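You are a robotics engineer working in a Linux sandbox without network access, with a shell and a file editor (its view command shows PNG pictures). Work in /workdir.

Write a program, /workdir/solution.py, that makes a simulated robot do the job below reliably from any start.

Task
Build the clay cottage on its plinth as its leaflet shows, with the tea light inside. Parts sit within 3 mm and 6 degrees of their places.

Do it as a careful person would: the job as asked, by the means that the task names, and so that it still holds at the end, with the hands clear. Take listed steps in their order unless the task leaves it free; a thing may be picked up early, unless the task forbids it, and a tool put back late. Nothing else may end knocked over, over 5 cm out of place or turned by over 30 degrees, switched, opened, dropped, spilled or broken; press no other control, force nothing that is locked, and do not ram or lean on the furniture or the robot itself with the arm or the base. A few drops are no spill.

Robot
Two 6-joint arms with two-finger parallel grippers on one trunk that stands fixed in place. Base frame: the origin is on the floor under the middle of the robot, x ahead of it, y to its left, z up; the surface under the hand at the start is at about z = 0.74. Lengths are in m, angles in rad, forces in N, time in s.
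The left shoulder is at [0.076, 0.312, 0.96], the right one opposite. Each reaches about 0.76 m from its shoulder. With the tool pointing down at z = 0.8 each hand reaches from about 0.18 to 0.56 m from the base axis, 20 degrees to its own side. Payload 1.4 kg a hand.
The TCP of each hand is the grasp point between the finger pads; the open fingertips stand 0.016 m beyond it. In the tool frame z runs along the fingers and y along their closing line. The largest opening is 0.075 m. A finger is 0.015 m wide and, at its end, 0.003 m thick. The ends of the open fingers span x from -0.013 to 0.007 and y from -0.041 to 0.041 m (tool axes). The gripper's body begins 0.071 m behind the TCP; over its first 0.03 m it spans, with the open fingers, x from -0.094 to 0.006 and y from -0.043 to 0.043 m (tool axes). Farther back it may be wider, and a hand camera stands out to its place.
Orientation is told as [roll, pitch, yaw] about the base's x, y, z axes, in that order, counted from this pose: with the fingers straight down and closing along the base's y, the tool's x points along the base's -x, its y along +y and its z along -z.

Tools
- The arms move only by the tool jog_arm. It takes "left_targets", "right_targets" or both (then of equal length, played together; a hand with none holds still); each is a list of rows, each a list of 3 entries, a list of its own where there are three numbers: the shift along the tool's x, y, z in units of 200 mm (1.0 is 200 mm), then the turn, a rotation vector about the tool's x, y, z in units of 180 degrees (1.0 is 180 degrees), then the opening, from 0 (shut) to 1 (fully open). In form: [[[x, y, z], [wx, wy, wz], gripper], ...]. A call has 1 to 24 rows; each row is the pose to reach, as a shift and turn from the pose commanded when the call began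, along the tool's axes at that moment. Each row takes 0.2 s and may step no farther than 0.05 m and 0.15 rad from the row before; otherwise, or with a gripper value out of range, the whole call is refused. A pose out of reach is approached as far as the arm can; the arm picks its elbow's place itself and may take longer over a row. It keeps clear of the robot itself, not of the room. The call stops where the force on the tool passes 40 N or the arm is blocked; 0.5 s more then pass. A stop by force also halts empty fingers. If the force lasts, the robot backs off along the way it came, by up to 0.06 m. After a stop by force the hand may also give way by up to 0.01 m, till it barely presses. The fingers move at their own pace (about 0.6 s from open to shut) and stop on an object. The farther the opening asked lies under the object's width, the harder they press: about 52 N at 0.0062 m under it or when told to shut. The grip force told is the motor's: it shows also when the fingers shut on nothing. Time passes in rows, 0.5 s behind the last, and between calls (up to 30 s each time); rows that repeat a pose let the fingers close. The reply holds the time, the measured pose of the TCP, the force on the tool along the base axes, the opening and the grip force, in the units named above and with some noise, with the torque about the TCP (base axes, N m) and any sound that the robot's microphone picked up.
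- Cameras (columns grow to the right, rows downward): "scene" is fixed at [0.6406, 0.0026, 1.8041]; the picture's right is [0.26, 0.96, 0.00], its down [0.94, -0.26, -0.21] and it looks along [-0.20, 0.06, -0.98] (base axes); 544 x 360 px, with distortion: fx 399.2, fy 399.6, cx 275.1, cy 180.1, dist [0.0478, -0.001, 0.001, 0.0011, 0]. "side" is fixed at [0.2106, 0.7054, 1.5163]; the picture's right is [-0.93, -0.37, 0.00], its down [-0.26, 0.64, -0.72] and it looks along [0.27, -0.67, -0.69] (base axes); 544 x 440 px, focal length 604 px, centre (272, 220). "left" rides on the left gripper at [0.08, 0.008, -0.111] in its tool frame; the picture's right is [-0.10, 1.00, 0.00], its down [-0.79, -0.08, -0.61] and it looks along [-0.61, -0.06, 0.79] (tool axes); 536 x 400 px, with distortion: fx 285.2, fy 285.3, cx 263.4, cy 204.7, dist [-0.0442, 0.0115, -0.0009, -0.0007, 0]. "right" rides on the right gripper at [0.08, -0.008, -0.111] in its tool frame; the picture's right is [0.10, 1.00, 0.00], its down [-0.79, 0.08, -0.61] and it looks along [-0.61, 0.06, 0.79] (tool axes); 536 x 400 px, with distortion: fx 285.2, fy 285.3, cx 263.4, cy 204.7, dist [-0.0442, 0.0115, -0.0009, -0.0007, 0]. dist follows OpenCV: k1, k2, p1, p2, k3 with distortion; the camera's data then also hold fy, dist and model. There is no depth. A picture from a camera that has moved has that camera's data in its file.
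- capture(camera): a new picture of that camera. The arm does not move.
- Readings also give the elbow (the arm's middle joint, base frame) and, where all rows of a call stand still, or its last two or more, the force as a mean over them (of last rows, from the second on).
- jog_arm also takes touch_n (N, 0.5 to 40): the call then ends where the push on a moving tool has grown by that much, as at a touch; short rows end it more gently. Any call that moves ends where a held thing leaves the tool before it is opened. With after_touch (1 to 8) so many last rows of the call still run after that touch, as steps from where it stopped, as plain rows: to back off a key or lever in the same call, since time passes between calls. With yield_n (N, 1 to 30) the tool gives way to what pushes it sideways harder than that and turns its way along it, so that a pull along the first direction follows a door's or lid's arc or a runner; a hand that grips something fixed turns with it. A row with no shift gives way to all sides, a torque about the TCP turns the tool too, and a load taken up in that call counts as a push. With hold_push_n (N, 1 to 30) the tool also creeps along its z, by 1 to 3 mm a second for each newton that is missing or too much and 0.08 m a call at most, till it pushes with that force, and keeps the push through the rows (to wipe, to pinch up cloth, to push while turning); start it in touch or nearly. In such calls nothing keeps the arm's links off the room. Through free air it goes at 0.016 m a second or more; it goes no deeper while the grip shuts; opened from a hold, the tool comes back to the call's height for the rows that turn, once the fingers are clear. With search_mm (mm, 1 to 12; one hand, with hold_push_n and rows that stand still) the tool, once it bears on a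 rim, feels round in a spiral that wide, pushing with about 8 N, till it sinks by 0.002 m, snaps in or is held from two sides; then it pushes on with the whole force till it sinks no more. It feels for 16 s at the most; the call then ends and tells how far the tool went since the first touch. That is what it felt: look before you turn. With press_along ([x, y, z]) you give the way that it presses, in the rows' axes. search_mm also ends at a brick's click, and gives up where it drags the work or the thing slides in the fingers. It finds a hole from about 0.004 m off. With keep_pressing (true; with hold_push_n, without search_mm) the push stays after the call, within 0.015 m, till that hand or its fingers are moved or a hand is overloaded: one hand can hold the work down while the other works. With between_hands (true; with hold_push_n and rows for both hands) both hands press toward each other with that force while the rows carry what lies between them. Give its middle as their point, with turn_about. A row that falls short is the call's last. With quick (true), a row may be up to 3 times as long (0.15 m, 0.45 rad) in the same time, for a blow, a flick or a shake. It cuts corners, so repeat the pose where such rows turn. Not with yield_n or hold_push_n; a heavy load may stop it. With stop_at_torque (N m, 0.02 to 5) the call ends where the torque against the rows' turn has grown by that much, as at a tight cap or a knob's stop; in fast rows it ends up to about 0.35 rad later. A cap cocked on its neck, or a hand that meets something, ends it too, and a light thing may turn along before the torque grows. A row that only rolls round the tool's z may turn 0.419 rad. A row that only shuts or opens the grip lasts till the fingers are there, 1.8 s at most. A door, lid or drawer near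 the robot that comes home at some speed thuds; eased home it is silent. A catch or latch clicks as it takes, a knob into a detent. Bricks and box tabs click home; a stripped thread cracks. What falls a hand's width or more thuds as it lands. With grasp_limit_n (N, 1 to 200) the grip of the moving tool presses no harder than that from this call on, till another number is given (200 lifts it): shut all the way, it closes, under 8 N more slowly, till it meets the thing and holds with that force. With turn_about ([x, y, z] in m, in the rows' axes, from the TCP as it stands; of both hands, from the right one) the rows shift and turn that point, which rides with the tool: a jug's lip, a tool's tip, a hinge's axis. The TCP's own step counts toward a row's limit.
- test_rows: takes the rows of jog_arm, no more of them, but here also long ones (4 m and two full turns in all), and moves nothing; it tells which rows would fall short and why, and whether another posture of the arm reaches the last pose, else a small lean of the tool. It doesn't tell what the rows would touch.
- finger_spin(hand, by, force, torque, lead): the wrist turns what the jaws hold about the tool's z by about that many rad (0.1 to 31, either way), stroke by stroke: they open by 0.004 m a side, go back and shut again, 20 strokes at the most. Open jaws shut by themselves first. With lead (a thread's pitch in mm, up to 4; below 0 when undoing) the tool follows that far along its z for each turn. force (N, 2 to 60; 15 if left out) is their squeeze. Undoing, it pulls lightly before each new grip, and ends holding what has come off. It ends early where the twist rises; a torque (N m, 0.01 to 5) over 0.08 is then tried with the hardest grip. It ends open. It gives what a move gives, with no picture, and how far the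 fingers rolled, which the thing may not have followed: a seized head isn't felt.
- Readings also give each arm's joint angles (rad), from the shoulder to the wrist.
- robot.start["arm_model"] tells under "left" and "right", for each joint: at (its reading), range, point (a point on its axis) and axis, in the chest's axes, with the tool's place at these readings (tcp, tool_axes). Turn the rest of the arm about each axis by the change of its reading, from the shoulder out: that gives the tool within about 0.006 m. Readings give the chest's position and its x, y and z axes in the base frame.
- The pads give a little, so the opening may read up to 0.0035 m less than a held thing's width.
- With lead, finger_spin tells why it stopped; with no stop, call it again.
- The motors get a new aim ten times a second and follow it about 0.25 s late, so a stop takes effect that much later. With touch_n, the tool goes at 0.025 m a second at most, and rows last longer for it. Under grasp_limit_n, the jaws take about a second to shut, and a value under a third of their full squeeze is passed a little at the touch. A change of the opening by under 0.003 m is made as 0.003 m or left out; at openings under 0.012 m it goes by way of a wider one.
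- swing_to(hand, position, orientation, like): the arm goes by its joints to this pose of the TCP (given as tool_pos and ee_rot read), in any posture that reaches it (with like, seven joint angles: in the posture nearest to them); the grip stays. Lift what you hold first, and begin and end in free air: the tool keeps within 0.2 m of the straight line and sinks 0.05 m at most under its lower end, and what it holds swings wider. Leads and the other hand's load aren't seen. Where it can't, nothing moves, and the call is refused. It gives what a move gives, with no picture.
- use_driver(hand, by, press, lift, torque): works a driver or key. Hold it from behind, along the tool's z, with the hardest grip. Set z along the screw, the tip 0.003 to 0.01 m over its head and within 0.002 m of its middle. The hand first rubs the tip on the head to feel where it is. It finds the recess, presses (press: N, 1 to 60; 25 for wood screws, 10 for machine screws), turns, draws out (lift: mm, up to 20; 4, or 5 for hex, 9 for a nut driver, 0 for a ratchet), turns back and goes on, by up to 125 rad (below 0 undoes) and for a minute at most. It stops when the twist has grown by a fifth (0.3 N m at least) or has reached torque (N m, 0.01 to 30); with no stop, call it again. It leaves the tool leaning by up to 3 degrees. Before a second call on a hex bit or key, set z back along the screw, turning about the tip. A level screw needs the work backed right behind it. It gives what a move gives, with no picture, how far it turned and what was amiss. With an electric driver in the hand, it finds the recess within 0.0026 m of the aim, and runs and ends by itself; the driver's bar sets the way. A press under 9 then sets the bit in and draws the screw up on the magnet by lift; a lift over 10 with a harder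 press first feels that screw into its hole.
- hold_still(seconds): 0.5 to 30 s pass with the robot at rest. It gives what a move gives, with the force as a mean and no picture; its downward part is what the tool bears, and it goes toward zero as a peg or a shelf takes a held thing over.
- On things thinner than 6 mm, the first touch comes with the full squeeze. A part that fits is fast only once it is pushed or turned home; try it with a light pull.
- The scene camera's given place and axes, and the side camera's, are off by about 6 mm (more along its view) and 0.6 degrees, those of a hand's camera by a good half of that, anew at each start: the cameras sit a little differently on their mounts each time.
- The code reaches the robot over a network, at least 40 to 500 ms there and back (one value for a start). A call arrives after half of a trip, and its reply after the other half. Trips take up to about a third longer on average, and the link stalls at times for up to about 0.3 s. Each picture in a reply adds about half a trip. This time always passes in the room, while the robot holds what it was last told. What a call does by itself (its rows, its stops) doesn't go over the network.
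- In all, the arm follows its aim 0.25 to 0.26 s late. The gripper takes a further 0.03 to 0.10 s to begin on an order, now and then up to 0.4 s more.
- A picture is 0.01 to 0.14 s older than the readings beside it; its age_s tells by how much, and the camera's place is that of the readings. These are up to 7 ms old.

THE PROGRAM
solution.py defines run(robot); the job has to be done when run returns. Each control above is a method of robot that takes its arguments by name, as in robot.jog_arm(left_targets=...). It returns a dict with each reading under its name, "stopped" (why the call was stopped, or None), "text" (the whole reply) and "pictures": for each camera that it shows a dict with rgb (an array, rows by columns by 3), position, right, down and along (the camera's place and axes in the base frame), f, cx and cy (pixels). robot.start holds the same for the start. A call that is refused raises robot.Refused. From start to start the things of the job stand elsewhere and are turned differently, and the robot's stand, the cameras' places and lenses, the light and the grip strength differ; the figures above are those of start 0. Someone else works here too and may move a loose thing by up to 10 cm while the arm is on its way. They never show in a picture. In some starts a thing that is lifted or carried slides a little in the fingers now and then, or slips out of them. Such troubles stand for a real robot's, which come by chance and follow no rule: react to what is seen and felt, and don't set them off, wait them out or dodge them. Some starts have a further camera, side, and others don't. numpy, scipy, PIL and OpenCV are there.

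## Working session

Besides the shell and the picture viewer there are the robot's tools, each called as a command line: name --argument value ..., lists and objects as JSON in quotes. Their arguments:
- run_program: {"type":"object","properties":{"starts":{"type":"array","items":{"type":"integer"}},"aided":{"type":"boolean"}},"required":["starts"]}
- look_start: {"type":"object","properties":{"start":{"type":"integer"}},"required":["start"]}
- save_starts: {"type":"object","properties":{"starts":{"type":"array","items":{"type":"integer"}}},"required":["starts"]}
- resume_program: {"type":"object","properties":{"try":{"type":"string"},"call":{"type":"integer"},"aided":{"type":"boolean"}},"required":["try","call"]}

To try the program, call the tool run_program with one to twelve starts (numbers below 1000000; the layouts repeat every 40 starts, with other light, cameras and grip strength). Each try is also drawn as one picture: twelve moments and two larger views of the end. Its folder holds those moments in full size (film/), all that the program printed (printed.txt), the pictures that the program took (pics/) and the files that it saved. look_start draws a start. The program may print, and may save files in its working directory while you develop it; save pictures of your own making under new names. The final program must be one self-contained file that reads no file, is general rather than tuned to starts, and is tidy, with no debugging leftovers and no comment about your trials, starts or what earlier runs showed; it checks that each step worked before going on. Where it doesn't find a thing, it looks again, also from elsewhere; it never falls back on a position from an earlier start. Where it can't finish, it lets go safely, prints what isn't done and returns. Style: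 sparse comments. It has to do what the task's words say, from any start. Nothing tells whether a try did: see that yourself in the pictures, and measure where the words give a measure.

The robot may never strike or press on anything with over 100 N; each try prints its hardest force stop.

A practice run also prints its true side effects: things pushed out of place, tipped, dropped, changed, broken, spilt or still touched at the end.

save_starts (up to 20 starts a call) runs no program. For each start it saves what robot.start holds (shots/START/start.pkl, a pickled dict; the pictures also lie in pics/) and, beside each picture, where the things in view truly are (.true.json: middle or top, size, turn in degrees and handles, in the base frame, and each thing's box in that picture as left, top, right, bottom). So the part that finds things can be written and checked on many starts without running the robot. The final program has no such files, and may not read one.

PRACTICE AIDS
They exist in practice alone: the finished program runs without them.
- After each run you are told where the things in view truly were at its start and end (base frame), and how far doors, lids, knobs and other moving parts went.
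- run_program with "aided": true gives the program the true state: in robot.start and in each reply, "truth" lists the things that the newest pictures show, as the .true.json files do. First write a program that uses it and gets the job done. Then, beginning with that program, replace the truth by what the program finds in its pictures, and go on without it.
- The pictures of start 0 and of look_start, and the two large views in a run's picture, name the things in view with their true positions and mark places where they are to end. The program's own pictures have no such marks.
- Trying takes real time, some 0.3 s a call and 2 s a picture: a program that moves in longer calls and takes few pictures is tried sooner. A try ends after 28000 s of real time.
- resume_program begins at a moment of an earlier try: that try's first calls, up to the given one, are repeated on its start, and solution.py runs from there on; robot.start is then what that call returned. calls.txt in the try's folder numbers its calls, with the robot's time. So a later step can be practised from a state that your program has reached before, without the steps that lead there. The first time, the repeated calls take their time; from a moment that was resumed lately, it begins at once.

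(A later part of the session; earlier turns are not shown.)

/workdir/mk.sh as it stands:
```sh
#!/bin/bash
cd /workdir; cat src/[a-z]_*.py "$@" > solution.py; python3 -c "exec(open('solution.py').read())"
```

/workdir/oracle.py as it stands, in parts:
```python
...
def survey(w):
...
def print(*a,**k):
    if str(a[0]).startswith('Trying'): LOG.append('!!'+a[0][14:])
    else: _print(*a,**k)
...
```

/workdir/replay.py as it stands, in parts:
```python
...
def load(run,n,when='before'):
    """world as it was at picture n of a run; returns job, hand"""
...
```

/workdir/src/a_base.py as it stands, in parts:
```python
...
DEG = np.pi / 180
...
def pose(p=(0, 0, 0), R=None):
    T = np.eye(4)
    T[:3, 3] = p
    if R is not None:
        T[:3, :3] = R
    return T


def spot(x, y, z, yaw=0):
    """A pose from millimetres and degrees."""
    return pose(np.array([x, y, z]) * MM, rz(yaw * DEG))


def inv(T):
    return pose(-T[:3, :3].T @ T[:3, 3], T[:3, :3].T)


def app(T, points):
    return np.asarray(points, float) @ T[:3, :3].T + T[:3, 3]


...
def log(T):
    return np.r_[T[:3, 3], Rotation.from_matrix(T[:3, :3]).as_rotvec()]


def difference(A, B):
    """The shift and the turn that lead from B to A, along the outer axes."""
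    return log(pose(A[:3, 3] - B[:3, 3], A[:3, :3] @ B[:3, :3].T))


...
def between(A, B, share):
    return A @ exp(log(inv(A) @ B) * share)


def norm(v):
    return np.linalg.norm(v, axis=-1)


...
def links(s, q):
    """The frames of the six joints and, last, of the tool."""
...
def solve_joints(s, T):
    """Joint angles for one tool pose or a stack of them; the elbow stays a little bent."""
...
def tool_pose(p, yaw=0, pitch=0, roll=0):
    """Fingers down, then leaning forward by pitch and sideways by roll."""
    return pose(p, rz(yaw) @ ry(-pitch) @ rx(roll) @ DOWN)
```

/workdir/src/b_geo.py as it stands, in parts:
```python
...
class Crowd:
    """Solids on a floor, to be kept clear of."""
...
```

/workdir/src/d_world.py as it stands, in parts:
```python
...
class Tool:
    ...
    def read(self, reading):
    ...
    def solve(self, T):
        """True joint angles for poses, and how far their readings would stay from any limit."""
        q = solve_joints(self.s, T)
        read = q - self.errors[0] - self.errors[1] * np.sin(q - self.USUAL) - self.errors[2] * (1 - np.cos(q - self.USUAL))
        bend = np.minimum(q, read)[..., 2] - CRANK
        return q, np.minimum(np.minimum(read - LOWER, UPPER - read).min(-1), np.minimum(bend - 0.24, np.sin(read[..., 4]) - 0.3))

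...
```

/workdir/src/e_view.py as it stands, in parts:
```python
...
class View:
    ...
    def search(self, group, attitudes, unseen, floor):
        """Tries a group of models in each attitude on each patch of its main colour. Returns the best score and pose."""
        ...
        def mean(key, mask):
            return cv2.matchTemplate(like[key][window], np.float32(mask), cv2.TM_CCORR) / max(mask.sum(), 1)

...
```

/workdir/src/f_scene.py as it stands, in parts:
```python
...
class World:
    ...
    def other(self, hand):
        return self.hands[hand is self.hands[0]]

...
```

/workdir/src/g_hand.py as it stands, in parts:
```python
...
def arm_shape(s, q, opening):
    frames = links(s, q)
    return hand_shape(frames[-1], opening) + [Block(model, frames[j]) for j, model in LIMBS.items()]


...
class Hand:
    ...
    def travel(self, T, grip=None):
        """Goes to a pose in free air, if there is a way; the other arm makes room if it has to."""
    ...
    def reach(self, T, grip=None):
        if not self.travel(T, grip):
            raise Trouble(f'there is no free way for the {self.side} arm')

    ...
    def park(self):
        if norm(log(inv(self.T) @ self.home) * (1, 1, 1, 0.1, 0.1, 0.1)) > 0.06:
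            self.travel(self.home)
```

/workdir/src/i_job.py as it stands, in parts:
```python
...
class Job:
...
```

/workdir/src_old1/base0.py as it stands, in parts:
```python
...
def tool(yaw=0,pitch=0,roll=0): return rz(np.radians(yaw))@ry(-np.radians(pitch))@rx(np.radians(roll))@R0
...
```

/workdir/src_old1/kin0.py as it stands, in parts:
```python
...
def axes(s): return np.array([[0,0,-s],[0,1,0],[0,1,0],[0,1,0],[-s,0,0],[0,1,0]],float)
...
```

run_program --starts '[4,47]'

```text
start 4: the program ran to its end; ended at 312 s after 268 calls; force stops 0; side effects: none; picture: runs/020_start4/film.png
truly, at the start (base frame, m): cottage plinth middle [0.431, 0.072, 0.747], turned 100.0 degrees; doorway gable middle [0.532, 0.369, 0.789], turned -92.0 degrees; window gable middle [0.528, 0.265, 0.789], turned -92.0 degrees; side wall middle [0.477, 0.371, 0.773], turned -92.0 degrees; side wall middle [0.473, 0.267, 0.773], turned -92.0 degrees; clay door middle [0.418, 0.269, 0.768], turned -92.0 degrees; clay fence middle [0.423, 0.373, 0.763], turned -92.0 degrees; roof half middle [0.299, 0.012, 0.752], turned -178.0 degrees; roof half middle [0.593, -0.165, 0.752], turned -17.0 degrees; roof ridge middle [0.408, -0.125, 0.756], turned -113.0 degrees; chimney middle [0.39, -0.169, 0.763], turned -113.0 degrees; poplar tree middle [0.373, -0.21, 0.78], turned -113.0 degrees; round tree middle [0.355, -0.252, 0.766], turned -113.0 degrees; battery tea light middle [0.313, 0.243, 0.758], turned -27.0 degrees; peg board middle [0.382, -0.187, 0.747], turned -113.0 degrees; slotted board middle [0.475, 0.319, 0.747], turned -92.0 degrees
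truly, at the end (base frame, m): cottage plinth middle [0.431, 0.072, 0.747], turned 100.0 degrees; doorway gable middle [0.532, 0.369, 0.789], turned -92.0 degrees; window gable middle [0.528, 0.265, 0.789], turned -92.0 degrees; side wall middle [0.477, 0.371, 0.773], turned -92.0 degrees; side wall middle [0.473, 0.267, 0.773], turned -92.0 degrees; clay door middle [0.418, 0.269, 0.768], turned -92.0 degrees; clay fence middle [0.423, 0.373, 0.763], turned -92.0 degrees; roof half middle [0.299, 0.012, 0.752], turned -178.0 degrees; roof half middle [0.593, -0.165, 0.752], turned -17.0 degrees; roof ridge middle [0.408, -0.125, 0.756], turned -113.0 degrees; chimney middle [0.39, -0.169, 0.763], turned -113.0 degrees; poplar tree middle [0.373, -0.21, 0.78], turned -113.0 degrees; round tree middle [0.355, -0.252, 0.766], turned -113.0 degrees; battery tea light middle [0.313, 0.243, 0.758], turned -27.0 degrees; clock movement middle [0.392, -0.461, 0.774], turned -98.0 degrees; clock case middle [0.499, -0.63, 0.755], turned -90.0 degrees

start 47: the program ran to its end; ended at 377 s after 267 calls; force stops 0; side effects: none; picture: runs/020_start47/film.png
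truly, at the start (base frame, m): cottage plinth middle [0.364, -0.052, 0.747], turned 166.0 degrees; doorway gable middle [0.584, 0.247, 0.789], turned -97.0 degrees; window gable middle [0.57, 0.143, 0.789], turned -97.0 degrees; side wall middle [0.529, 0.254, 0.773], turned -97.0 degrees; side wall middle [0.516, 0.151, 0.773], turned -97.0 degrees; clay door middle [0.461, 0.158, 0.768], turned -97.0 degrees; clay fence middle [0.475, 0.261, 0.763], turned -97.0 degrees; roof half middle [0.589, -0.071, 0.752], turned -55.0 degrees; roof half middle [0.337, -0.25, 0.752], turned 5.0 degrees; roof ridge middle [0.437, -0.229, 0.756], turned -81.0 degrees; chimney middle [0.444, -0.275, 0.763], turned -81.0 degrees; poplar tree middle [0.451, -0.32, 0.78], turned -81.0 degrees; round tree middle [0.458, -0.364, 0.766], turned -81.0 degrees; battery tea light middle [0.325, 0.187, 0.758], turned -88.0 degrees; peg board middle [0.447, -0.295, 0.747], turned -81.0 degrees; clock movement middle [0.392, -0.561, 0.774], turned -98.0 degrees
truly, at the end (base frame, m): cottage plinth middle [0.364, -0.052, 0.747], turned 166.0 degrees; doorway gable middle [0.584, 0.247, 0.789], turned -97.0 degrees; window gable middle [0.57, 0.143, 0.789], turned -97.0 degrees; side wall middle [0.529, 0.254, 0.773], turned -97.0 degrees; side wall middle [0.516, 0.151, 0.773], turned -97.0 degrees; clay door middle [0.461, 0.158, 0.768], turned -97.0 degrees; clay fence middle [0.475, 0.261, 0.763], turned -97.0 degrees; roof half middle [0.589, -0.071, 0.752], turned -55.0 degrees; roof half middle [0.337, -0.25, 0.752], turned 5.0 degrees; roof ridge middle [0.437, -0.229, 0.756], turned -81.0 degrees; chimney middle [0.444, -0.275, 0.763], turned -81.0 degrees; poplar tree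 middle [0.451, -0.32, 0.78], turned -81.0 degrees; round tree middle [0.458, -0.364, 0.766], turned -81.0 degrees; battery tea light middle [0.325, 0.187, 0.758], turned -88.0 degrees; clock movement middle [0.392, -0.561, 0.774], turned -98.0 degrees; sunflower dial middle [0.539, -0.515, 0.749], turned -80.0 degrees
```

```bash
cd /workdir && cat > /tmp/k.py <<'EOF'
import pickle,numpy as np,glob
src=open('/workdir/src/a_base.py').read();exec(src)
np.set_printoptions(precision=1,suppress=True,linewidth=200)
for f in sorted(glob.glob('/workdir/runs/020*/ctl.pkl')):
  A=pickle.load(open(f,'rb'))
  for s in 1,-1:
    D=[d for d in A if d['s']==s];g=lambda k:np.array([d[k] for d in D])
    mv=(g('q1')-g('q0'))*1e3;lag=(g('qc')-g('q1'))*1e3
    print(f[-16:-8],s)
    for sg in 1,-1:
        print('  lag',sg,np.array([lag[sg*mv[:,j]>3,j].mean() for j in range(6)]),'sd',np.array([lag[sg*mv[:,j]>3,j].std() for j in range(6)]))
    for c in 0,0.7,1:
        o=[]
        for m in range(3):
            E=np.array([difference(links(s,d['q1'])[-1]@spot(0,0,50),d['goal']@spot(0,0,50))[:3]*1e3 for d in D if d['c']==c and d['k']%3==m]);o+=[E.mean(0),E.std(0),'|']
        print('  c',c,*o)
EOF
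python3 /tmp/k.py
```

```text
0_start4 1
  lag 1 [-0.4  5.8  2.6  1.8  3.1  1. ] sd [2.4 2.6 4.4 3.8 2.7 2.9]
  lag -1 [-3.7 -8.2 -5.9 -3.  -2.  -4. ] sd [1.8 2.5 4.8 4.2 2.  2.7]
  c 0 [-1.4 -0.6 -2.6] [1.4 1.  1.7] | [-0.3 -1.2  0.5] [0.9 0.8 1.2] | [-0.4 -1.1  0.7] [0.9 0.8 1.2] |
  c 0.7 [-1.7 -0.1 -1. ] [0.6 0.5 0.6] | [-0.6 -0.1 -0.6] [0.9 0.6 1.3] | [-1.  -0.2 -0.2] [0.8 0.5 0.4] |
  c 1 [-1.  -0.8 -0.7] [1.  0.8 0.7] | [-0.9 -0.1 -1.3] [0.8 0.7 0.9] | [-0.5 -0.5 -0.1] [1.2 0.8 0.7] |
0_start4 -1
  lag 1 [1.3 6.6 2.  2.3 3.3 3.9] sd [2.4 2.7 3.6 4.9 3.5 2.4]
  lag -1 [-1.8 -7.2 -5.5 -3.4 -3.5 -1.7] sd [1.8 2.4 4.6 4.1 3.1 2.4]
  c 0 [-1.3 -0.7 -2. ] [1.2 1.  2.7] | [ 0.3 -0.   2.3] [0.9 1.  1.5] | [ 0.4 -0.3  2.3] [0.9 0.9 1.5] |
  c 0.7 [-0.5 -0.1 -0.8] [0.8 0.5 0.9] | [-0.6 -0.3 -0.6] [1.  0.8 0.9] | [-0.4  0.1 -0.3] [0.5 0.7 0.9] |
  c 1 [-0.7 -0.2 -0.8] [1.  0.7 1.1] | [-1.3 -0.1 -1.7] [0.9 1.  0.8] | [-0.5 -0.2 -0.2] [1.1 1.  1.4] |
_start47 1
  lag 1 [1.6 5.2 3.  3.2 2.6 2.7] sd [2.1 2.6 4.1 4.  2.4 2.9]
  lag -1 [-1.6 -7.  -4.2 -2.  -2.5 -3.4] sd [2.  3.3 5.  3.4 2.4 2.7]
  c 0 [-0.7  0.1 -2. ] [0.8 1.2 1.8] | [ 1.2 -0.6  1.9] [0.7 1.1 1.3] | [ 1.1 -0.6  2. ] [0.7 0.8 1.4] |
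  c 0.7 [-0.3 -0.1 -0.5] [1.  0.7 1.2] | [ 0.3  0.1 -0.1] [0.8 0.6 0.6] | [-0.2  0.1 -0.3] [0.6 1.1 0.7] |
  c 1 [-0.3 -0.2 -0.6] [1.1 0.8 1.2] | [-0.6  0.3 -1.6] [1. 1. 1.] | [-0.2 -0.   0.1] [1.  0.8 1. ] |
_start47 -1
  lag 1 [1.5 5.5 1.8 2.6 2.3 2.8] sd [2.5 2.4 4.  4.4 2.2 2.1]
  lag -1 [-1.1 -8.5 -4.9 -2.9 -2.4 -3.1] sd [2.2 2.4 3.5 4.4 2.4 3.1]
  c 0 [-0.8 -0.9 -2.7] [1.3 1.4 2.7] | [0.4 0.1 1.4] [1.  0.7 1.9] | [0.4 0.  1.4] [0.9 0.7 1.8] |
  c 0.7 [-0.6 -0.3 -1.4] [0.8 0.8 1. ] | [-0.5 -0.4 -0.6] [0.8 0.9 1.1] | [-0.7 -0.4 -0.6] [0.9 0.9 0.8] |
  c 1 [-0.9 -0.4 -1.4] [0.9 0.8 1.4] | [-1.2 -0.1 -2.4] [0.8 1.  0.7] | [-0.4 -0.5 -0.2] [0.9 1.2 1.3] |
```

```bash
cd /workdir && grep -h "TEXT" runs/015_start*/log.txt | sed 's/"[a-z]* joints allow.*//' | cut -c1-250 | awk '{k=$0; gsub(/[0-9.]+/,"",k); c[k]++; if(c[k]<=4) print}' | head -50; sed -n '/TROUBLE/,$p' runs/015_start3/log.txt | cut -c1-200 | head -40
```

```text
1039 TEXT None ["left hand out of reach, approached as far as the arm can: row 1 (row 1: the arm would meet the robot's body; short by 0.008 m and 0.0 rad)", 
1055 TEXT stopped in row 14 (right hand): the force on the tool passed its limit at 41 N (the readings are from after the stop) (hand on the other arm); the commanded pose is now the measured one [
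1121 TEXT None ['right hand out of reach, approached as far as the arm can: row 15 (row 15: the arm would meet the other arm; short by 0.012 m and 0.07 rad)', 
1142 TEXT None ['left hand out of reach, approached as far as the arm can: row 1 (row 1: the arm would meet the other arm; short by 0.026 m and 0.087 rad)', 
1384 TEXT None ['left hand out of reach, approached as far as the arm can: row 22 (row 22: the arm would meet the other arm; short by 0.009 m and 0.07 rad)', 
 752 TEXT None ['right hand out of reach, approached as far as the arm can: row 9 (row 9: the arm would meet the other arm; short by 0.007 m and 0.052 rad)', 
 756 TEXT None ['right hand out of reach, approached as far as the arm can: row 1 (row 1: the arm would meet the other arm; short by 0.006 m and 0.07 rad)', 
1166 TEXT None ["right hand out of reach, approached as far as the arm can: row 2 (row 2: the arm would meet the robot's body; short by 0.009 m and 0.0 rad)", 
1167 TEXT None ["right hand out of reach, approached as far as the arm can: row 1 (row 1: the arm would meet the robot's body; short by 0.015 m and 0.0 rad)", 
1250 TEXT stopped in row 6 (left hand): the held thing left the tool; the commanded pose is now the measured one [
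 537 TEXT None ['right hand out of reach, approached as far as the arm can: row 19 (row 19: the arm would meet the other arm; short by 0.006 m and 0.052 rad)', 
 631 TEXT None ['right hand out of reach, approached as far as the arm can: row 13 (row 13: the arm would meet the other arm; short by 0.006 m and 0.052 rad)', 
 221 TEXT None ['left hand out of reach, approached as far as the arm can: row 15 (row 15: the arm would meet the other arm; short by 0.004 m and 0.0 rad)', 
1722 TEXT None ['right hand out of reach, approached as far as the arm can: row 9 (row 9: the arm would meet the other arm; short by 0.009 m and 0.017 rad)', 
1754 TEXT None ['right hand out of reach, approached as far as the arm can: row 22 (row 22: the arm would meet the other arm; short by 0.005 m and 0.0 rad)', 
 226 TROUBLE in slide the left arm was stopped
 226 LOCATE plinth True
 237   #40 L   PL:976/0.90/1.00 r1:298/0.55/0.85 MOVED PL[-2.3 1.2 0.1 -0.1 0.0 0.2]
 237   found plinth [479.  27. 753.] -71
 237 LOCATE tea light True
 242   #41 L   PL:873/0.85/1.00 tea:157/0.92/0.99 r2:263/0.52/0.82
 242   found tea light [416. 176. 740.] -174
 242 SLIDE plinth [479.  27.] -70 by [-88. -27.] 4
 242 GRASP plinth left cost 0.1 pitch 15 [479.  27. 753.] take [-0.  9.  8.]
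 266   #42 L to[-14.7 3.4 -90.9 -0.3 1.8 0.1] lag[-11.6  -2.2  -8. ] PL:837/0.90/1.00
 269   #43 L to[-0.8 0.2 -43.2 -0.1 1.3 0.1] lag[-9.1 -2.1 -2.4] PL:889/0.90/1.00 gW:121/0.49/1.00
 270   #44 L to[3.4 0.1 -20.1 0.1 0.6 0.2] lag[-7.8 -2.6 -3.4] PL:854/0.90/1.00
 272   #45 L to[6.1 1.1 -3.6 -0.3 0.6 0.5] lag[-6.3  0.2  1.7] PL:805/0.88/1.00
 273   #46 L to[5.7 1.0 -3.4 -0.2 0.6 0.5] lag[-5.7 -1.1  2.1] PL:811/0.89/1.00
 274   #47 L to[3.8 -0.5 -2.7 0.1 0.4 0.3] lag[-4.7 -1.5  0.9] PL:798/0.89/1.00
 276   gripped 59.2 of 59.2
 282   release
 286 LOCATE plinth True
 288   #48 L   PL:899/0.91/1.00 MOVED PL[-0.2 4.1 0.2 -0.1 0.0 -0.1]
 288   found plinth [393.  -4. 754.] -67
 320   #49 R   PL:1019/0.90/1.00 tea:79/0.98/0.99
 320 GRASP tea light left cost 0.3 pitch 14 [417. 176. 740.] take [-1. -2. 22.]
 326   #50 L to[-21.0 -0.4 -93.0 -0.7 0.9 -0.5] lag[ 0.7  1.8 -2.9] PL:600/0.88/1.00 tea:160/0.92/0.99
 329   #51 L to[-9.9 0.6 -42.4 -0.1 0.5 -0.2] lag[ 0.5  0.5 -1.5] PL:419/0.90/1.00 tea:158/0.91/0.99 r2:170/0.52/0.91
 330   #52 L to[-4.8 0.7 -20.8 -0.2 0.6 -0.0] lag[ 0.4  0.5 -0.7] PL:253/0.90/1.00 tea:153/0.92/0.98
 332   #53 L to[-0.9 0.3 -0.6 -0.0 0.2 0.1] lag[ 0.4 -0.6  0.1] PL:144/0.93/1.00 tea:148/0.82/0.98
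 334   gripped 36.4 of 38.0
 337   #54 L  lag[-0.4  1.3 -7.3] PL:581/0.91/1.00 tea:112/0.69/0.98
 337 PLACE tea light in hand [-0.0 -0.7 -1.0 0.5 -1.0 -0.0] pitch 15
 343   #55 R   PL:1025/0.90/1.00 tea:93/0.76/0.97
 343   #56 L  lag[-1.5  0.7 -1.1] PL:776/0.88/1.00 tea:112/0.76/0.98
 350   #57 R at[0.6 0.2 20.0 -0.1 -0.1 0.2]  PL:704/0.88/1.00 tea:95/0.77/0.94
 350   #58 L at[0.4 0.3 19.1 0.2 0.0 0.1] lag[ 0.5 -0.6  0.5] PL:678/0.90/0.99 tea:112/0.86/0.99
 350 INSERT tea light 5
 353   #59 R at[1.9 -1.5 6.1 0.3 -3.3 0.1]  PL:605/0.90/1.00 tea:93/0.84/0.95
 353   #60 L at[1.9 -1.4 5.6 0.4 -3.4 0.0] lag[-1.1  0.  -3.4] PL:660/0.87/1.00 tea:112/0.83/0.98
 357   #61 R at[4.7 0.5 5.6 -0.2 -1.3 0.1]  PL:588/0.89/1.00 tea:91/0.87/0.97
 357   #62 L at[4.4 0.4 5.6 -0.1 -1.4 0.0] lag[ 1.3 -4.1  9.1] PL:665/0.89/0.99 tea:112/0.90/0.99
 360   #63 R at[-2.2 -0.3 11.2 -0.1 3.7 0.0]  PL:642/0.89/1.00 tea:78/0.85/0.93
 360   #64 L at[-2.2 0.3 10.4 -0.0 3.6 0.1] lag[ 0.8 -0.5  2.2] PL:667/0.90/0.99 tea:109/0.86/0.98
```

```bash
cd /workdir
cat > exp_ctl.py <<'EOF'
def _run2(robot):
    j=Job(robot);w=j.world
    for h in j.hands: h.park()
    w.survey();rng=w.rng;D=[];L,R=j.hands
    def ask(hand,T,tag):
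        d=log(inv(hand.order)@T)
        try: r=robot.r.test_rows(**{hand.side+'_targets':[[(d[:3]/0.2).tolist(),(d[3:]/np.pi).tolist(),0.5]]});t=r['text']
        except robot.Refused as e: t='REFUSED '+str(e)
        D.append(dict(tag=tag,s=hand.s,order=hand.order,T=T,qo=w.other(hand).tool.reading,text=t));pickle.dump(D,open('ctl.pkl','wb'))
    def rnd(lo,hi,s,yaws=(-2,2)):
        while True:
            T=tool_pose(rng.uniform(lo,hi),rng.uniform(*yaws),rng.uniform(-35,50)*DEG,rng.uniform(-25,25)*DEG)
            if w.hands[s<0].tool.solve(T)[1]>0.1: return T
    R.reach(tool_pose((0.42,-0.25,0.92),0,10*DEG),0.0375)
    for k in range(200): ask(R,rnd((0.12,-0.5,0.76),(0.33,0.1,1.0),-1),'body')
    R.park()
    for p in range(7):
        while not L.travel(rnd((0.3,-0.03,0.88),(0.5,0.12,0.95),1),0.0375): pass
        n=0
        while n<50:
            T=rnd((0.25,-0.2,0.8),(0.55,0.1,1.02),-1)
            room=Crowd(arm_shape(1,L.tool.reading,0.0375),0).room(arm_shape(-1,solve_joints(-1,T),0.0375))
            if 0.005<room<0.09: ask(R,T,'arm');n+=1
    L.park()
_run=_run2
_J[0]=type('J',(),dict(parts=[]))
Job.__init__=_init
EOF
./mk.sh dev_live.py exp_ctl.py; sed -n '/^class Crowd/,$p' src/b_geo.py
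```

```text
class Crowd:
    """Solids on a floor, to be kept clear of."""

    def __init__(self, bodies, floor=TABLE):
        self.solids = [(body.model, inv(body.T)) for body in bodies if body.known]
        self.floor = floor

    def distances(self, points):
        return np.min([points[:, 2] - self.floor] + [model.distances(app(T, points)) for model, T in self.solids], 0)

    def room(self, blocks):
        room = FAR
        for block in blocks:
            points, middle = app(block.T, block.model.skin), app(block.T, block.model.middle)
            room = min(room, points[:, 2].min() - self.floor)
            for model, T in self.solids:
                at = app(T, middle)
                if norm(at - at.clip(*model.bounds)) < block.model.radius:
                    room = min(room, model.distances(app(T, points)).min() - block.model.fuzz)
        return room


def bounding_planes(points):
    normals = np.r_[ConvexHull(points).equations[:, :3], np.eye(3), -np.eye(3)]
    kept = normals[:1]
    for normal in normals:
        if (kept @ normal).max() < 0.995:
            kept = np.r_[kept, [normal]]
    return np.c_[kept, -(points @ kept.T).max(0)]


def skin(points, step):
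    """Points that cover a convex hull."""
    hull = ConvexHull(points)
    found = [points[hull.vertices]]
    for corners in points[hull.simplices]:
        n = int(norm(corners - np.roll(corners, 1, 0)).max() / step) + 1
        found.append(np.array([(i, j, n - i - j) for i in range(n + 1) for j in range(n + 1 - i)]) / n @ corners)
    found = np.concatenate(found)
    return found[np.unique(np.round(found / step), axis=0, return_index=True)[1]]


def arc(x, y, r, start, end, steps):
    return [(x + r * np.cos(a * DEG), y + r * np.sin(a * DEG)) for a in np.linspace(start, end, steps + 1)]


def circle(x, y, r, sides=20, squash=1):
    return np.array(arc(0, 0, r, 0, 360, sides)[:-1]) * (1, squash) + (x, y)


def box(x0, x1, y0, y1):
    return [(x0, y0), (x1, y0), (x1, y1), (x0, y1)]


def slot(x, y, length, width):
    return box(x - length / 2, x + length / 2, y - width / 2, y + width / 2)


def rounded(hx, hy, r, steps):
    corners = [(1, 1), (-1, 1), (-1, -1), (1, -1)]
    return [p for k, (a, b) in enumerate(corners) for p in arc(a * (hx - r), b * (hy - r), r, 90 * k, 90 * k + 90, steps)]


def mirrored(half):
    return list(half) + [(-x, y) for x, y in half[::-1] if x > 1e-6]


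class Lens:
    """A camera's optics. Pixels are those of the ideal pinhole until they are bent."""

    def __init__(self, picture):
        self.f = np.array([picture['f'], picture.get('fy', picture['f'])], float)
        self.c = np.array([picture['cx'], picture['cy']], float)
        self.dist = np.array(picture.get('dist', np.zeros(5)), float)
        self.h, self.w = picture['rgb'].shape[:2]

    def pixel(self, X):
        return X[..., :2] / X[..., 2:].clip(1e-3) * self.f + self.c

    def ray(self, uv):
        return np.concatenate([(uv - self.c) / self.f, np.ones_like(uv[..., :1])], -1)

    def bend(self, uv):
        k1, k2, p1, p2, k3 = self.dist
        x, y = np.moveaxis((uv - self.c) / self.f, -1, 0)
        r = np.minimum(x * x + y * y, 2.5)
        xy = np.stack([x * k + 2 * p1 * x * y + p2 * (r + 2 * x * x), y * k + p1 * (r + 2 * y * y) + 2 * p2 * x * y], -1)
        return xy * self.f + self.c

    def inside(self, uv, margin):
        return np.all((uv > margin) & (uv < (self.w - 1 - margin, self.h - 1 - margin)), -1)

    def sample(self, image, uv):
        at = self.bend(uv).astype(np.float32)
        return cv2.remap(image, at[..., 0], at[..., 1], cv2.INTER_LINEAR, borderMode=cv2.BORDER_REPLICATE)

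    def pick(self, image, uv):
        at = np.round(uv).astype(int)
        return image[at[..., 1].clip(0, self.h - 1), at[..., 0].clip(0, self.w - 1)]


def clip_near(P, near):
    out = []
    for a, b in zip(P, np.roll(P, -1, 0)):
        if a[2] >= near:
            out.append(a)
        if (a[2] >= near) != (b[2] >= near):
            out.append(a + (b - a) * (near - a[2]) / (b[2] - a[2]))
    return np.array(out).reshape(-1, 3)


def draw(lens, items, nearest=0.012):
    """Inverse depth, item number and face number per pixel, for (model, pose in the camera) items."""
    near = np.zeros((lens.h, lens.w), np.float32)
    item = np.full((lens.h, lens.w), -1, np.int16)
    face = np.zeros((lens.h, lens.w), np.int16)
    xs = ((np.arange(lens.w) - lens.c[0]) / lens.f[0]).astype(np.float32)
    ys = ((np.arange(lens.h) - lens.c[1]) / lens.f[1]).astype(np.float32)[:, None]
    for k, (model, T) in enumerate(items):
        V = app(T, model.verts)
        uv = lens.pixel(V)
        whole = V[:, 2].min() > nearest
        if V[:, 2].max() < nearest or (whole and ((uv.max(0) < 0).any() or (uv.min(0) > (lens.w, lens.h)).any())):
            continue
        N = model.normals @ T[:3, :3].T
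        offset = (N * V[model.anchor]).sum(1)
        for j in np.flatnonzero(offset < -1e-6):
            loops = [uv[loop] if whole else lens.pixel(clip_near(V[loop], nearest)) for loop in model.faces[j]]
            if len(loops[0]) < 3:
                continue
            lo, hi = loops[0].min(0), loops[0].max(0)
            x0, y0 = max(int(lo[0]), 0), max(int(lo[1]), 0)
            x1, y1 = min(int(hi[0]) + 2, lens.w), min(int(hi[1]) + 2, lens.h)
            if x1 <= x0 or y1 <= y0:
                continue
            mask = np.zeros((y1 - y0, x1 - x0), np.uint8)
            cv2.fillPoly(mask, [np.int32((p - (x0, y0)) * 16) for p in loops if len(p) > 2], 1, shift=4)
            a, b, c = np.float32(N[j] / offset[j])
            here = np.minimum(a * xs[x0:x1] + b * ys[y0:y1] + c, 1 / max(V[model.faces[j][0], 2].min(), nearest))
            window = np.s_[y0:y1, x0:x1]
            hit = (mask > 0) & (here > near[window])
            near[window][hit] = here[hit]
            item[window][hit] = k
            face[window][hit] = j
    return near, item, face
```

run_program --starts '[4]'

```text
start 4: the program ran to its end; ended at 163 s after 566 calls; force stops 0; side effects: none; picture: runs/021_start4/film.png
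truly, at the start (base frame, m): cottage plinth middle [0.431, 0.072, 0.747], turned 100.0 degrees; doorway gable middle [0.532, 0.369, 0.789], turned -92.0 degrees; window gable middle [0.528, 0.265, 0.789], turned -92.0 degrees; side wall middle [0.477, 0.371, 0.773], turned -92.0 degrees; side wall middle [0.473, 0.267, 0.773], turned -92.0 degrees; clay door middle [0.418, 0.269, 0.768], turned -92.0 degrees; clay fence middle [0.423, 0.373, 0.763], turned -92.0 degrees; roof half middle [0.299, 0.012, 0.752], turned -178.0 degrees; roof half middle [0.593, -0.165, 0.752], turned -17.0 degrees; roof ridge middle [0.408, -0.125, 0.756], turned -113.0 degrees; chimney middle [0.39, -0.169, 0.763], turned -113.0 degrees; poplar tree middle [0.373, -0.21, 0.78], turned -113.0 degrees; round tree middle [0.355, -0.252, 0.766], turned -113.0 degrees; battery tea light middle [0.313, 0.243, 0.758], turned -27.0 degrees; peg board middle [0.382, -0.187, 0.747], turned -113.0 degrees; slotted board middle [0.475, 0.319, 0.747], turned -92.0 degrees
truly, at the end (base frame, m): cottage plinth middle [0.431, 0.072, 0.747], turned 100.0 degrees; doorway gable middle [0.532, 0.369, 0.789], turned -92.0 degrees; window gable middle [0.528, 0.265, 0.789], turned -92.0 degrees; side wall middle [0.477, 0.371, 0.773], turned -92.0 degrees; side wall middle [0.473, 0.267, 0.773], turned -92.0 degrees; clay door middle [0.418, 0.269, 0.768], turned -92.0 degrees; clay fence middle [0.423, 0.373, 0.763], turned -92.0 degrees; roof half middle [0.299, 0.012, 0.752], turned -178.0 degrees; roof half middle [0.593, -0.165, 0.752], turned -17.0 degrees; roof ridge middle [0.408, -0.125, 0.756], turned -113.0 degrees; chimney middle [0.39, -0.169, 0.763], turned -113.0 degrees; poplar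 tree middle [0.373, -0.21, 0.78], turned -113.0 degrees; round tree middle [0.355, -0.252, 0.766], turned -113.0 degrees; battery tea light middle [0.313, 0.243, 0.758], turned -27.0 degrees; clock movement middle [0.392, -0.461, 0.774], turned -98.0 degrees; clock case middle [0.499, -0.63, 0.755], turned -90.0 degrees
```

```bash
cd /workdir && cat > /tmp/k.py <<'EOF'
import pickle,numpy as np,glob,re,collections
exec(''.join(open(f).read() for f in sorted(glob.glob('/workdir/src/[a-z]_*.py'))))
np.set_printoptions(precision=2,suppress=True,linewidth=200)
D=pickle.load(open('/workdir/runs/021_start4/ctl.pkl','rb'))
c=collections.Counter((d['tag'],re.sub(r'[-0-9.]+','#',d['text'])[:230]) for d in D)
for k,v in c.most_common(12): print(v,k)
EOF
python3 /tmp/k.py
```

```text
337 ('arm', 'every row is in reach')
153 ('body', 'every row is in reach')
27 ('body', "right hand would fall short: row # (row #: the arm would meet the robot's body; short by # m and # rad; no clear posture reaches the last pose from here)")
19 ('body', "right hand would fall short: row # (row #: the arm would meet the robot's body; short by # m and # rad; no clear posture reaches the last pose from here; it does with the tool turned by [#, #, #] rad about the base axes)")
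7 ('arm', 'right hand would fall short: row # (row #: the arm would meet the other arm; short by # m and # rad; no clear posture reaches the last pose from here; it does with the tool turned by [#, #, #] rad about the base axes)')
4 ('arm', "right hand would fall short: row # (row #: the arm would meet the robot's body; short by # m and # rad; another posture of the arm reaches the last pose)")
1 ('body', "right hand would fall short: row # (row #: the arm would meet the robot's body; short by # m and # rad; another posture of the arm reaches the last pose)")
1 ('arm', "right hand would fall short: row # (row #: the arm would meet the robot's body; short by # m and # rad; no clear posture reaches the last pose from here; it does with the tool turned by [#, #, #] rad about the base axes)")
1 ('arm', 'right hand would fall short: row # (row #: the arm would meet the other arm; short by # m and # rad; another posture of the arm reaches the last pose)')
```

```bash
cd /workdir && cat >> /tmp/k.py <<'EOF'
print()
def gap(a,b):
    from scipy.spatial import cKDTree
    return cKDTree(app(a.T,a.model.skin)).query(app(b.T,b.model.skin))[0].min()*1e3
N=['grip','wrist','upper','fore','link4']
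ok=[]
for d in D:
    m=re.search(r'short by ([0-9.]+) m and ([0-9.]+)',d['text']);T=d['T']
    if m:
        g=log(inv(d['order'])@T);sh=max(float(m[1])/norm(g[:3]),0);T=between(d['order'],T,1-sh)
    q=solve_joints(-1,T);A=arm_shape(-1,q,0.0375)
    if d['tag']=='arm':
        B=arm_shape(1,d['qo'],0.0375);best=min((gap(a,b),N[i],N[k]) for i,a in enumerate(A) for k,b in enumerate(B))
        if 'other arm' in d['text']: print('ARM',best,m[1],m[2])
        elif not m: ok.append(best)
    F=links(-1,q)
    if 'body' in d['text']: print('BODY',m[1],m[2],'tcp',T[:3,3],'w',F[4][:3,3],'cam',app(T,(0.088,0,-0.118)),'q',q)
print([('%.0f'%a,b,c) for a,b,c in sorted(ok)[:30]])
EOF
python3 /tmp/k.py | tail -n +9 | cut -c1-1200 | awk '/BODY/{n++; if(n%2==0) next} {print}'
```

```text
1 ('arm', 'right hand would fall short: row # (row #: the arm would meet the other arm; short by # m and # rad; another posture of the arm reaches the last pose)')

BODY 0.004 0.0 tcp [ 0.23 -0.12  0.77] w [ 0.26 -0.09  0.93] cam [ 0.13 -0.12  0.87] q [0.83 0.43 2.25 0.51 1.77 0.69]
BODY 0.038 0.14 tcp [ 0.19 -0.17  0.85] w [ 0.24 -0.17  1.02] cam [ 0.15 -0.27  0.96] q [ 0.62 -0.08  2.44  0.74  1.3  -0.29]
BODY 0.043 0.052 tcp [ 0.19 -0.12  0.83] w [ 0.2  -0.11  1.  ] cam [ 0.09 -0.16  0.93] q [ 0.92 -0.    2.45  0.54  1.64  0.53]
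BODY 0.008 0.07 tcp [ 0.19 -0.28  0.87] w [ 0.14 -0.18  1.  ] cam [ 0.19 -0.31  1.01] q [ 1.01 -0.23  2.67  0.94  2.   -0.85]
BODY 0.076 0.297 tcp [ 0.25 -0.35  0.94] w [ 0.2  -0.31  1.1 ] cam [ 0.14 -0.26  0.98] q [-0.04 -0.7   2.51  0.79  1.95  0.47]
BODY 0.007 0.035 tcp [ 0.21 -0.29  0.82] w [ 0.2  -0.28  0.99] cam [ 0.14 -0.38  0.91] q [ 0.11 -0.44  2.81  0.54  1.38 -0.87]
BODY 0.076 0.297 tcp [0.19 0.01 0.83] w [ 0.23 -0.03  0.99] cam [ 0.19 -0.12  0.9 ] q [ 1.01  0.29  2.16  0.37  1.21 -0.24]
BODY 0.019 0.0 tcp [ 0.17 -0.01  0.85] w [ 0.18 -0.02  1.03] cam [ 0.06 -0.02  0.95] q [1.17 0.2  2.1  0.68 1.74 1.1 ]
BODY 0.029 0.14 tcp [0.23 0.03 0.78] w [0.2  0.13 0.91] cam [ 0.23 -0.01  0.92] q [ 1.26  1.04  1.22  1.2   1.84 -0.45]
BODY 0.049 0.14 tcp [ 0.17 -0.29  0.87] w [ 0.28 -0.3   1.  ] cam [ 0.15 -0.26  1.02] q [0.02 0.15 2.32 1.16 1.58 0.3 ]
BODY 0.063 0.244 tcp [ 0.3  -0.2   0.82] w [ 0.26 -0.14  0.98] cam [ 0.18 -0.14  0.86] q [0.68 0.13 2.42 0.42 2.23 0.92]
BODY 0.011 0.052 tcp [ 0.19 -0.1   0.86] w [ 0.18 -0.01  1.01] cam [ 0.15 -0.15  1.  ] q [ 1.19  0.35  1.98  1.05  1.81 -0.12]
BODY 0.06 0.105 tcp [ 0.25 -0.3   0.94] w [ 0.21 -0.32  1.11] cam [ 0.12 -0.29  1.01] q [-0.11 -0.61  2.42  0.88  1.5   0.13]
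BODY 0.033 0.157 tcp [ 0.19 -0.23  0.85] w [ 0.26 -0.27  1.01] cam [ 0.18 -0.16  0.98] q [0.13 0.   2.43 1.01 1.5  1.17]
BODY 0.008 0.017 tcp [ 0.14 -0.28  0.9 ] w [ 0.24 -0.2   1.01] cam [ 0.11 -0.24  1.04] q [0.5  0.11 2.35 1.31 1.78 0.29]
BODY 0.058 0.175 tcp [ 0.2  -0.22  0.94] w [ 0.21 -0.25  1.11] cam [ 0.11 -0.3   1.03] q [ 0.31 -0.53  2.37  1.06  1.29 -0.23]
BODY 0.096 0.175 tcp [ 0.28 -0.03  0.82] w [ 0.24 -0.06  0.98] cam [ 0.15 -0.07  0.87] q [0.94 0.22 2.33 0.07 1.84 0.6 ]
BODY 0.004 0.017 tcp [ 0.22 -0.34  0.78] w [ 0.24 -0.32  0.95] cam [ 0.19 -0.22  0.86] q [-0.12  0.02  2.73  0.37  1.93  1.08]
BODY 0.054 0.122 tcp [ 0.18 -0.06  0.82] w [0.28 0.01 0.95] cam [ 0.15 -0.04  0.96] q [0.95 0.77 1.62 1.25 1.48 0.62]
BODY 0.065 0.07 tcp [ 0.17 -0.01  0.86] w [0.23 0.04 1.02] cam [0.09 0.01 0.98] q [1.11 0.55 1.65 1.18 1.64 1.02]
BODY 0.071 0.332 tcp [ 0.2  -0.34  0.82] w [ 0.23 -0.32  0.99] cam [ 0.18 -0.43  0.93] q [-0.1  -0.11  2.62  0.76  1.46 -1.29]
BODY 0.012 0.052 tcp [ 0.2  -0.1   0.78] w [ 0.24 -0.12  0.94] cam [ 0.18 -0.22  0.86] q [ 0.78  0.28  2.45  0.27  1.21 -0.39]
BODY 0.024 0.14 tcp [ 0.2  -0.38  0.84] w [ 0.17 -0.36  1.01] cam [ 0.17 -0.26  0.92] q [-0.51 -0.58  2.81  0.56  1.79  0.92]
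BODY 0.053 0.07 tcp [ 0.18 -0.03  0.87] w [ 0.16 -0.03  1.04] cam [ 0.06 -0.08  0.95] q [1.23 0.09 2.19 0.63 1.86 0.73]
ARM (np.float64(26.710056248158093), 'link4', 'link4') 0.019 0.052
BODY 0.089 0.175 tcp [ 0.25 -0.05  0.84] w [ 0.18 -0.07  0.99] cam [ 0.11 -0.05  0.87] q [1.11 0.06 2.47 0.15 2.14 1.07]
ARM (np.float64(20.16517664530396), 'wrist', 'wrist') 0.007 0.017
ARM (np.float64(27.278412566325137), 'fore', 'wrist') 0.005 0.0
BODY 0.278 1.239 tcp [ 0.25 -0.29  0.93] w [ 0.22 -0.32  1.09] cam [ 0.12 -0.33  0.99] q [-0.11 -0.58  2.46  0.83  1.35 -0.23]
ARM (np.float64(26.879648015833208), 'link4', 'wrist') 0.012 0.0
ARM (np.float64(34.33416865683571), 'wrist', 'wrist') 0.026 0.035
ARM (np.float64(34.192486338443125), 'wrist', 'wrist') 0.015 0.017
ARM (np.float64(18.147902008065806), 'wrist', 'wrist') 0.153 0.209
ARM (np.float64(44.62635662851856), 'link4', 'wrist') 0.02 0.035
[('12', 'wrist', 'wrist'), ('13', 'wrist', 'grip'), ('13', 'wrist', 'fore'), ('13', 'wrist', 'grip'), ('14', 'wrist', 'link4'), ('14', 'wrist', 'wrist'), ('14', 'grip', 'grip'), ('15', 'grip', 'wrist'), ('15', 'grip', 'link4'), ('15', 'grip', 'wrist'), ('15', 'grip', 'wrist'), ('16', 'grip', 'link4'), ('16', 'wrist', 'link4'), ('16', 'wrist', 'link4'), ('17', 'wrist', 'wrist'), ('17', 'wrist', 'link4'), ('17', 'wrist', 'wrist'), ('17', 'wrist', 'wrist'), ('18', 'wrist', 'wrist'), ('19', 'wrist', 'wrist'), ('19', 'wrist', 'grip'), ('20', 'grip', 'wrist'), ('20', 'wrist', 'wrist'), ('20', 'wrist', 'wrist'), ('21', 'grip', 'link4'), ('21', 'wrist', 'wrist'), ('21', 'wrist', 'wrist'), ('21', 'fore', 'wrist'), ('22', 'wrist', 'wrist'), ('22', 'wrist', 'wrist')]
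```

```bash
cd /workdir && awk '/RELAY roof 1/{f=1} f' runs/015_start6/log.txt | cut -c1-190 | head -36; awk '/RELAY roof 1/{f=1} f' runs/015_start39/log.txt | cut -c1-190 | head -30
```

```text
1905 RELAY roof 1
1925   #532 L   PL:232/0.82/1.00 gW:122/0.36/0.97 w1:101/0.47/0.96 r1:13/0.69/0.00 chi:111/0.49/0.41
1925 GRASP roof 1 right cost 0.2 pitch 22 [ 574. -144.  738.] take [-2.  0. 25.]
1934   #533 R to[-37.4 3.5 -91.9 -0.9 -0.1 0.1] lag[-0.2  5.9  0. ] r1:281/0.88/0.97
1938   #534 R to[-17.1 3.2 -43.9 -0.6 0.1 0.1] lag[0.1 3.6 1.8] r1:309/0.85/0.97
1939   #535 R to[-9.2 3.4 -22.5 -0.6 -0.3 0.2] lag[0.6 2.6 2.4] r1:307/0.82/0.95
1941   #536 R to[-0.2 1.6 -1.8 0.0 -0.2 -0.0] lag[-0.3  2.   1.8] r1:270/0.71/0.96
1943   #537 R to[0.2 1.5 -1.3 0.1 -0.0 -0.1] lag[-0.7  1.1  1.2] r1:269/0.69/0.97
1944   #538 R to[-0.6 1.6 -0.9 0.0 -0.1 -0.2] lag[0.6 1.1 0.9] r1:271/0.69/0.95
1946   gripped 18.9 of 20.0
1950   #539 R  lag[ -1.1  -2.1 -12.4] r1:254/0.70/0.97
1950 PLACE roof 1 in hand [-0.6 0.1 -1.5 0.2 0.7 -0.3] pitch 23
1959   #540 L   PL:235/0.81/1.00 gW:126/0.38/0.98 r1:213/0.76/0.88 chi:115/0.49/0.54
1959   #541 R  lag[ 2.3 -4.  -4.3] PL:280/0.96/1.00 r1:253/0.71/0.99
1959   #542 L   PL:237/0.82/1.00 gW:122/0.38/0.98 r1:208/0.76/0.87 chi:114/0.49/0.55
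1959   #543 R  lag[ 2.3 -4.  -4.4] PL:276/0.96/1.00 r1:253/0.72/0.98
1970   #544 L   PL:236/0.83/1.00 gW:123/0.35/0.99 w1:100/0.45/0.96 r1:272/0.82/0.92 chi:112/0.54/0.54
1970   #545 R  lag[0.7 0.3 0.1] PL:262/0.93/1.00 r1:254/0.74/0.98
1970 INSERT roof 1 0
1975   #546 L   PL:237/0.83/0.99 gW:124/0.39/0.98 w1:105/0.46/0.97 r1:270/0.83/0.94 chi:113/0.53/0.58
1975   #547 R  lag[0.  0.6 0.1] PL:248/0.89/1.00 r1:254/0.76/0.99
1979   #548 L   PL:236/0.81/1.00 gW:119/0.40/0.98 w1:100/0.43/0.97 r1:268/0.78/0.94 chi:114/0.51/0.53
1979   #549 R  lag[0.2 0.9 6.1] PL:246/0.92/1.00 r1:254/0.75/0.98
1985   #550 L   PL:236/0.82/1.00 gW:119/0.40/0.99 r1:269/0.83/0.94 chi:113/0.52/0.55
1985   #551 R  lag[-0.1  0.   0.3] PL:248/0.88/0.99 r1:254/0.76/0.98
1989   #552 L   PL:236/0.83/1.00 gW:117/0.37/0.98 w1:100/0.42/0.97 r1:270/0.86/0.94 chi:112/0.54/0.56
1989   #553 R  lag[-0.7  0.3  6. ] PL:248/0.88/1.00 r1:254/0.76/0.98
1994   #554 L   PL:236/0.83/1.00 gW:115/0.37/0.99 w1:100/0.45/0.96 r1:270/0.84/0.94
1994   #555 R  lag[0.1 1.  0.8] PL:246/0.88/1.00 r1:254/0.76/0.98
1999   #556 L   PL:236/0.83/0.99 gW:111/0.42/0.98 w1:100/0.43/0.96 r1:270/0.84/0.93 chi:112/0.51/0.55
1999   #557 R  lag[0.9 0.7 6.4] PL:248/0.86/0.99 r1:254/0.76/0.98
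2004   #558 L   PL:236/0.80/1.00 gW:109/0.40/0.98 w1:102/0.46/0.97 r1:269/0.71/0.94 chi:110/0.49/0.56
2004   #559 R  lag[-0.7  0.5  1.8] PL:251/0.89/1.00 r1:254/0.76/0.98
2009   #560 L   PL:236/0.81/1.00 gW:111/0.41/0.99 r1:271/0.82/0.94
2009   #561 R  lag[0.1 0.5 6.4] PL:250/0.90/0.99 r1:254/0.76/0.98
2014   #562 L   PL:236/0.81/1.00 gW:109/0.39/0.98 r1:272/0.79/0.94 chi:108/0.55/0.54
 859 RELAY roof 1
 881   #239 L   PL:422/0.87/1.00 r1:389/0.58/0.91
 881 GRASP roof 1 right cost 4.3 pitch 53 [665. -42. 740.] take [ -0. -43.  15.]
 890   #240 R to[-77.6 11.5 -75.3 0.5 0.2 0.6] lag[-1.3 -1.2  2.3] PL:79/1.00/1.00 r1:209/0.75/0.86
 894   #241 R to[-34.8 0.3 -29.2 -0.1 0.1 0.0] lag[-0.6 -0.4  0.6] PL:72/0.99/1.00 r1:299/0.72/0.90
 895   #242 R to[-17.5 -1.2 -14.0 -0.1 -0.1 -0.2] lag[ 1.4 -0.8  0.9] PL:66/1.00/1.00 r1:187/0.65/0.88
 896   #243 R to[-4.1 -0.9 -0.9 0.1 -0.3 -0.6] lag[1.3 1.5 3.8] PL:63/0.99/1.00 r1:115/0.36/0.82
 898   #244 R to[-1.4 -0.3 0.4 -0.1 -0.1 -0.4] lag[0.7 0.8 0.8] PL:65/1.00/1.00 r1:108/0.35/0.77
 900   gripped 47.8 of 48.4
 903   #245 R  lag[ -1.9   1.6 -12.3] PL:50/0.99/1.00 r1:125/0.44/0.79
 903 PLACE roof 1 in hand [-0.0 -2.1 -1.5 -0.3 0.0 -0.0] pitch 53
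 911   #246 L   PL:421/0.90/1.00 r1:187/0.68/0.94
 911   #247 R  lag[ 0.1 -0.2 -6.8] PL:387/0.95/1.00 r1:126/0.50/0.77
 911   #248 L   PL:415/0.90/1.00 r1:193/0.68/0.93
 911   #249 R  lag[ 0.1 -0.2 -6.8] PL:380/0.94/1.00 r1:123/0.50/0.79
 921   #250 L   PL:417/0.90/1.00 r1:262/0.90/0.96
 921   #251 R  lag[-0.2  0.6  0. ] PL:50/0.56/0.79 r1:101/0.62/0.73
 921 INSERT roof 1 0
 923   #252 L   PL:419/0.89/1.00 r1:264/0.86/0.95
 923   #253 R  lag[-0.1  0.3 -0.7] PL:86/0.83/1.00 r1:105/0.71/0.82 MOVED r1[0.3 -3.4 0.8 -0.3 0.5 0.0]
 926   #254 L   PL:420/0.89/1.00 r1:257/0.86/0.94 MOVED r1[0.1 2.5 -0.8 -0.1 0.2 -0.5]
 926   #255 R  lag[1.7 1.4 6.2] PL:59/0.74/1.00 r1:99/0.66/0.81 MOVED r1[0.0 -2.5 0.9 0.0 0.1 0.3]
 929   #256 L   PL:415/0.91/1.00 r1:255/0.85/0.92 MOVED r1[-0.3 3.0 -0.3 -0.0 0.0 -0.1]
 929   #257 R  lag[0.7 0.5 1.1] PL:81/0.84/1.00 r1:101/0.62/0.81
 931   #258 L   PL:419/0.91/1.00 r1:262/0.88/0.96
 931   #259 R  lag[1.1 3.2 6.2] PL:65/0.82/1.00 r1:102/0.63/0.82 MOVED r1[0.4 -3.7 1.0 0.2 0.0 -0.1]
 934   #260 L   PL:419/0.90/1.00 r1:253/0.88/0.93 MOVED r1[-0.1 2.5 -0.3 0.0 0.1 -0.1]
 934   #261 R  lag[ 0.8 -0.1  1.5] PL:85/0.94/1.00 r1:101/0.62/0.82
 936   #262 L   PL:414/0.89/1.00 r1:259/0.89/0.95
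 936   #263 R  lag[1.1 2.7 6.4] PL:73/0.89/0.99 r1:101/0.58/0.80
```

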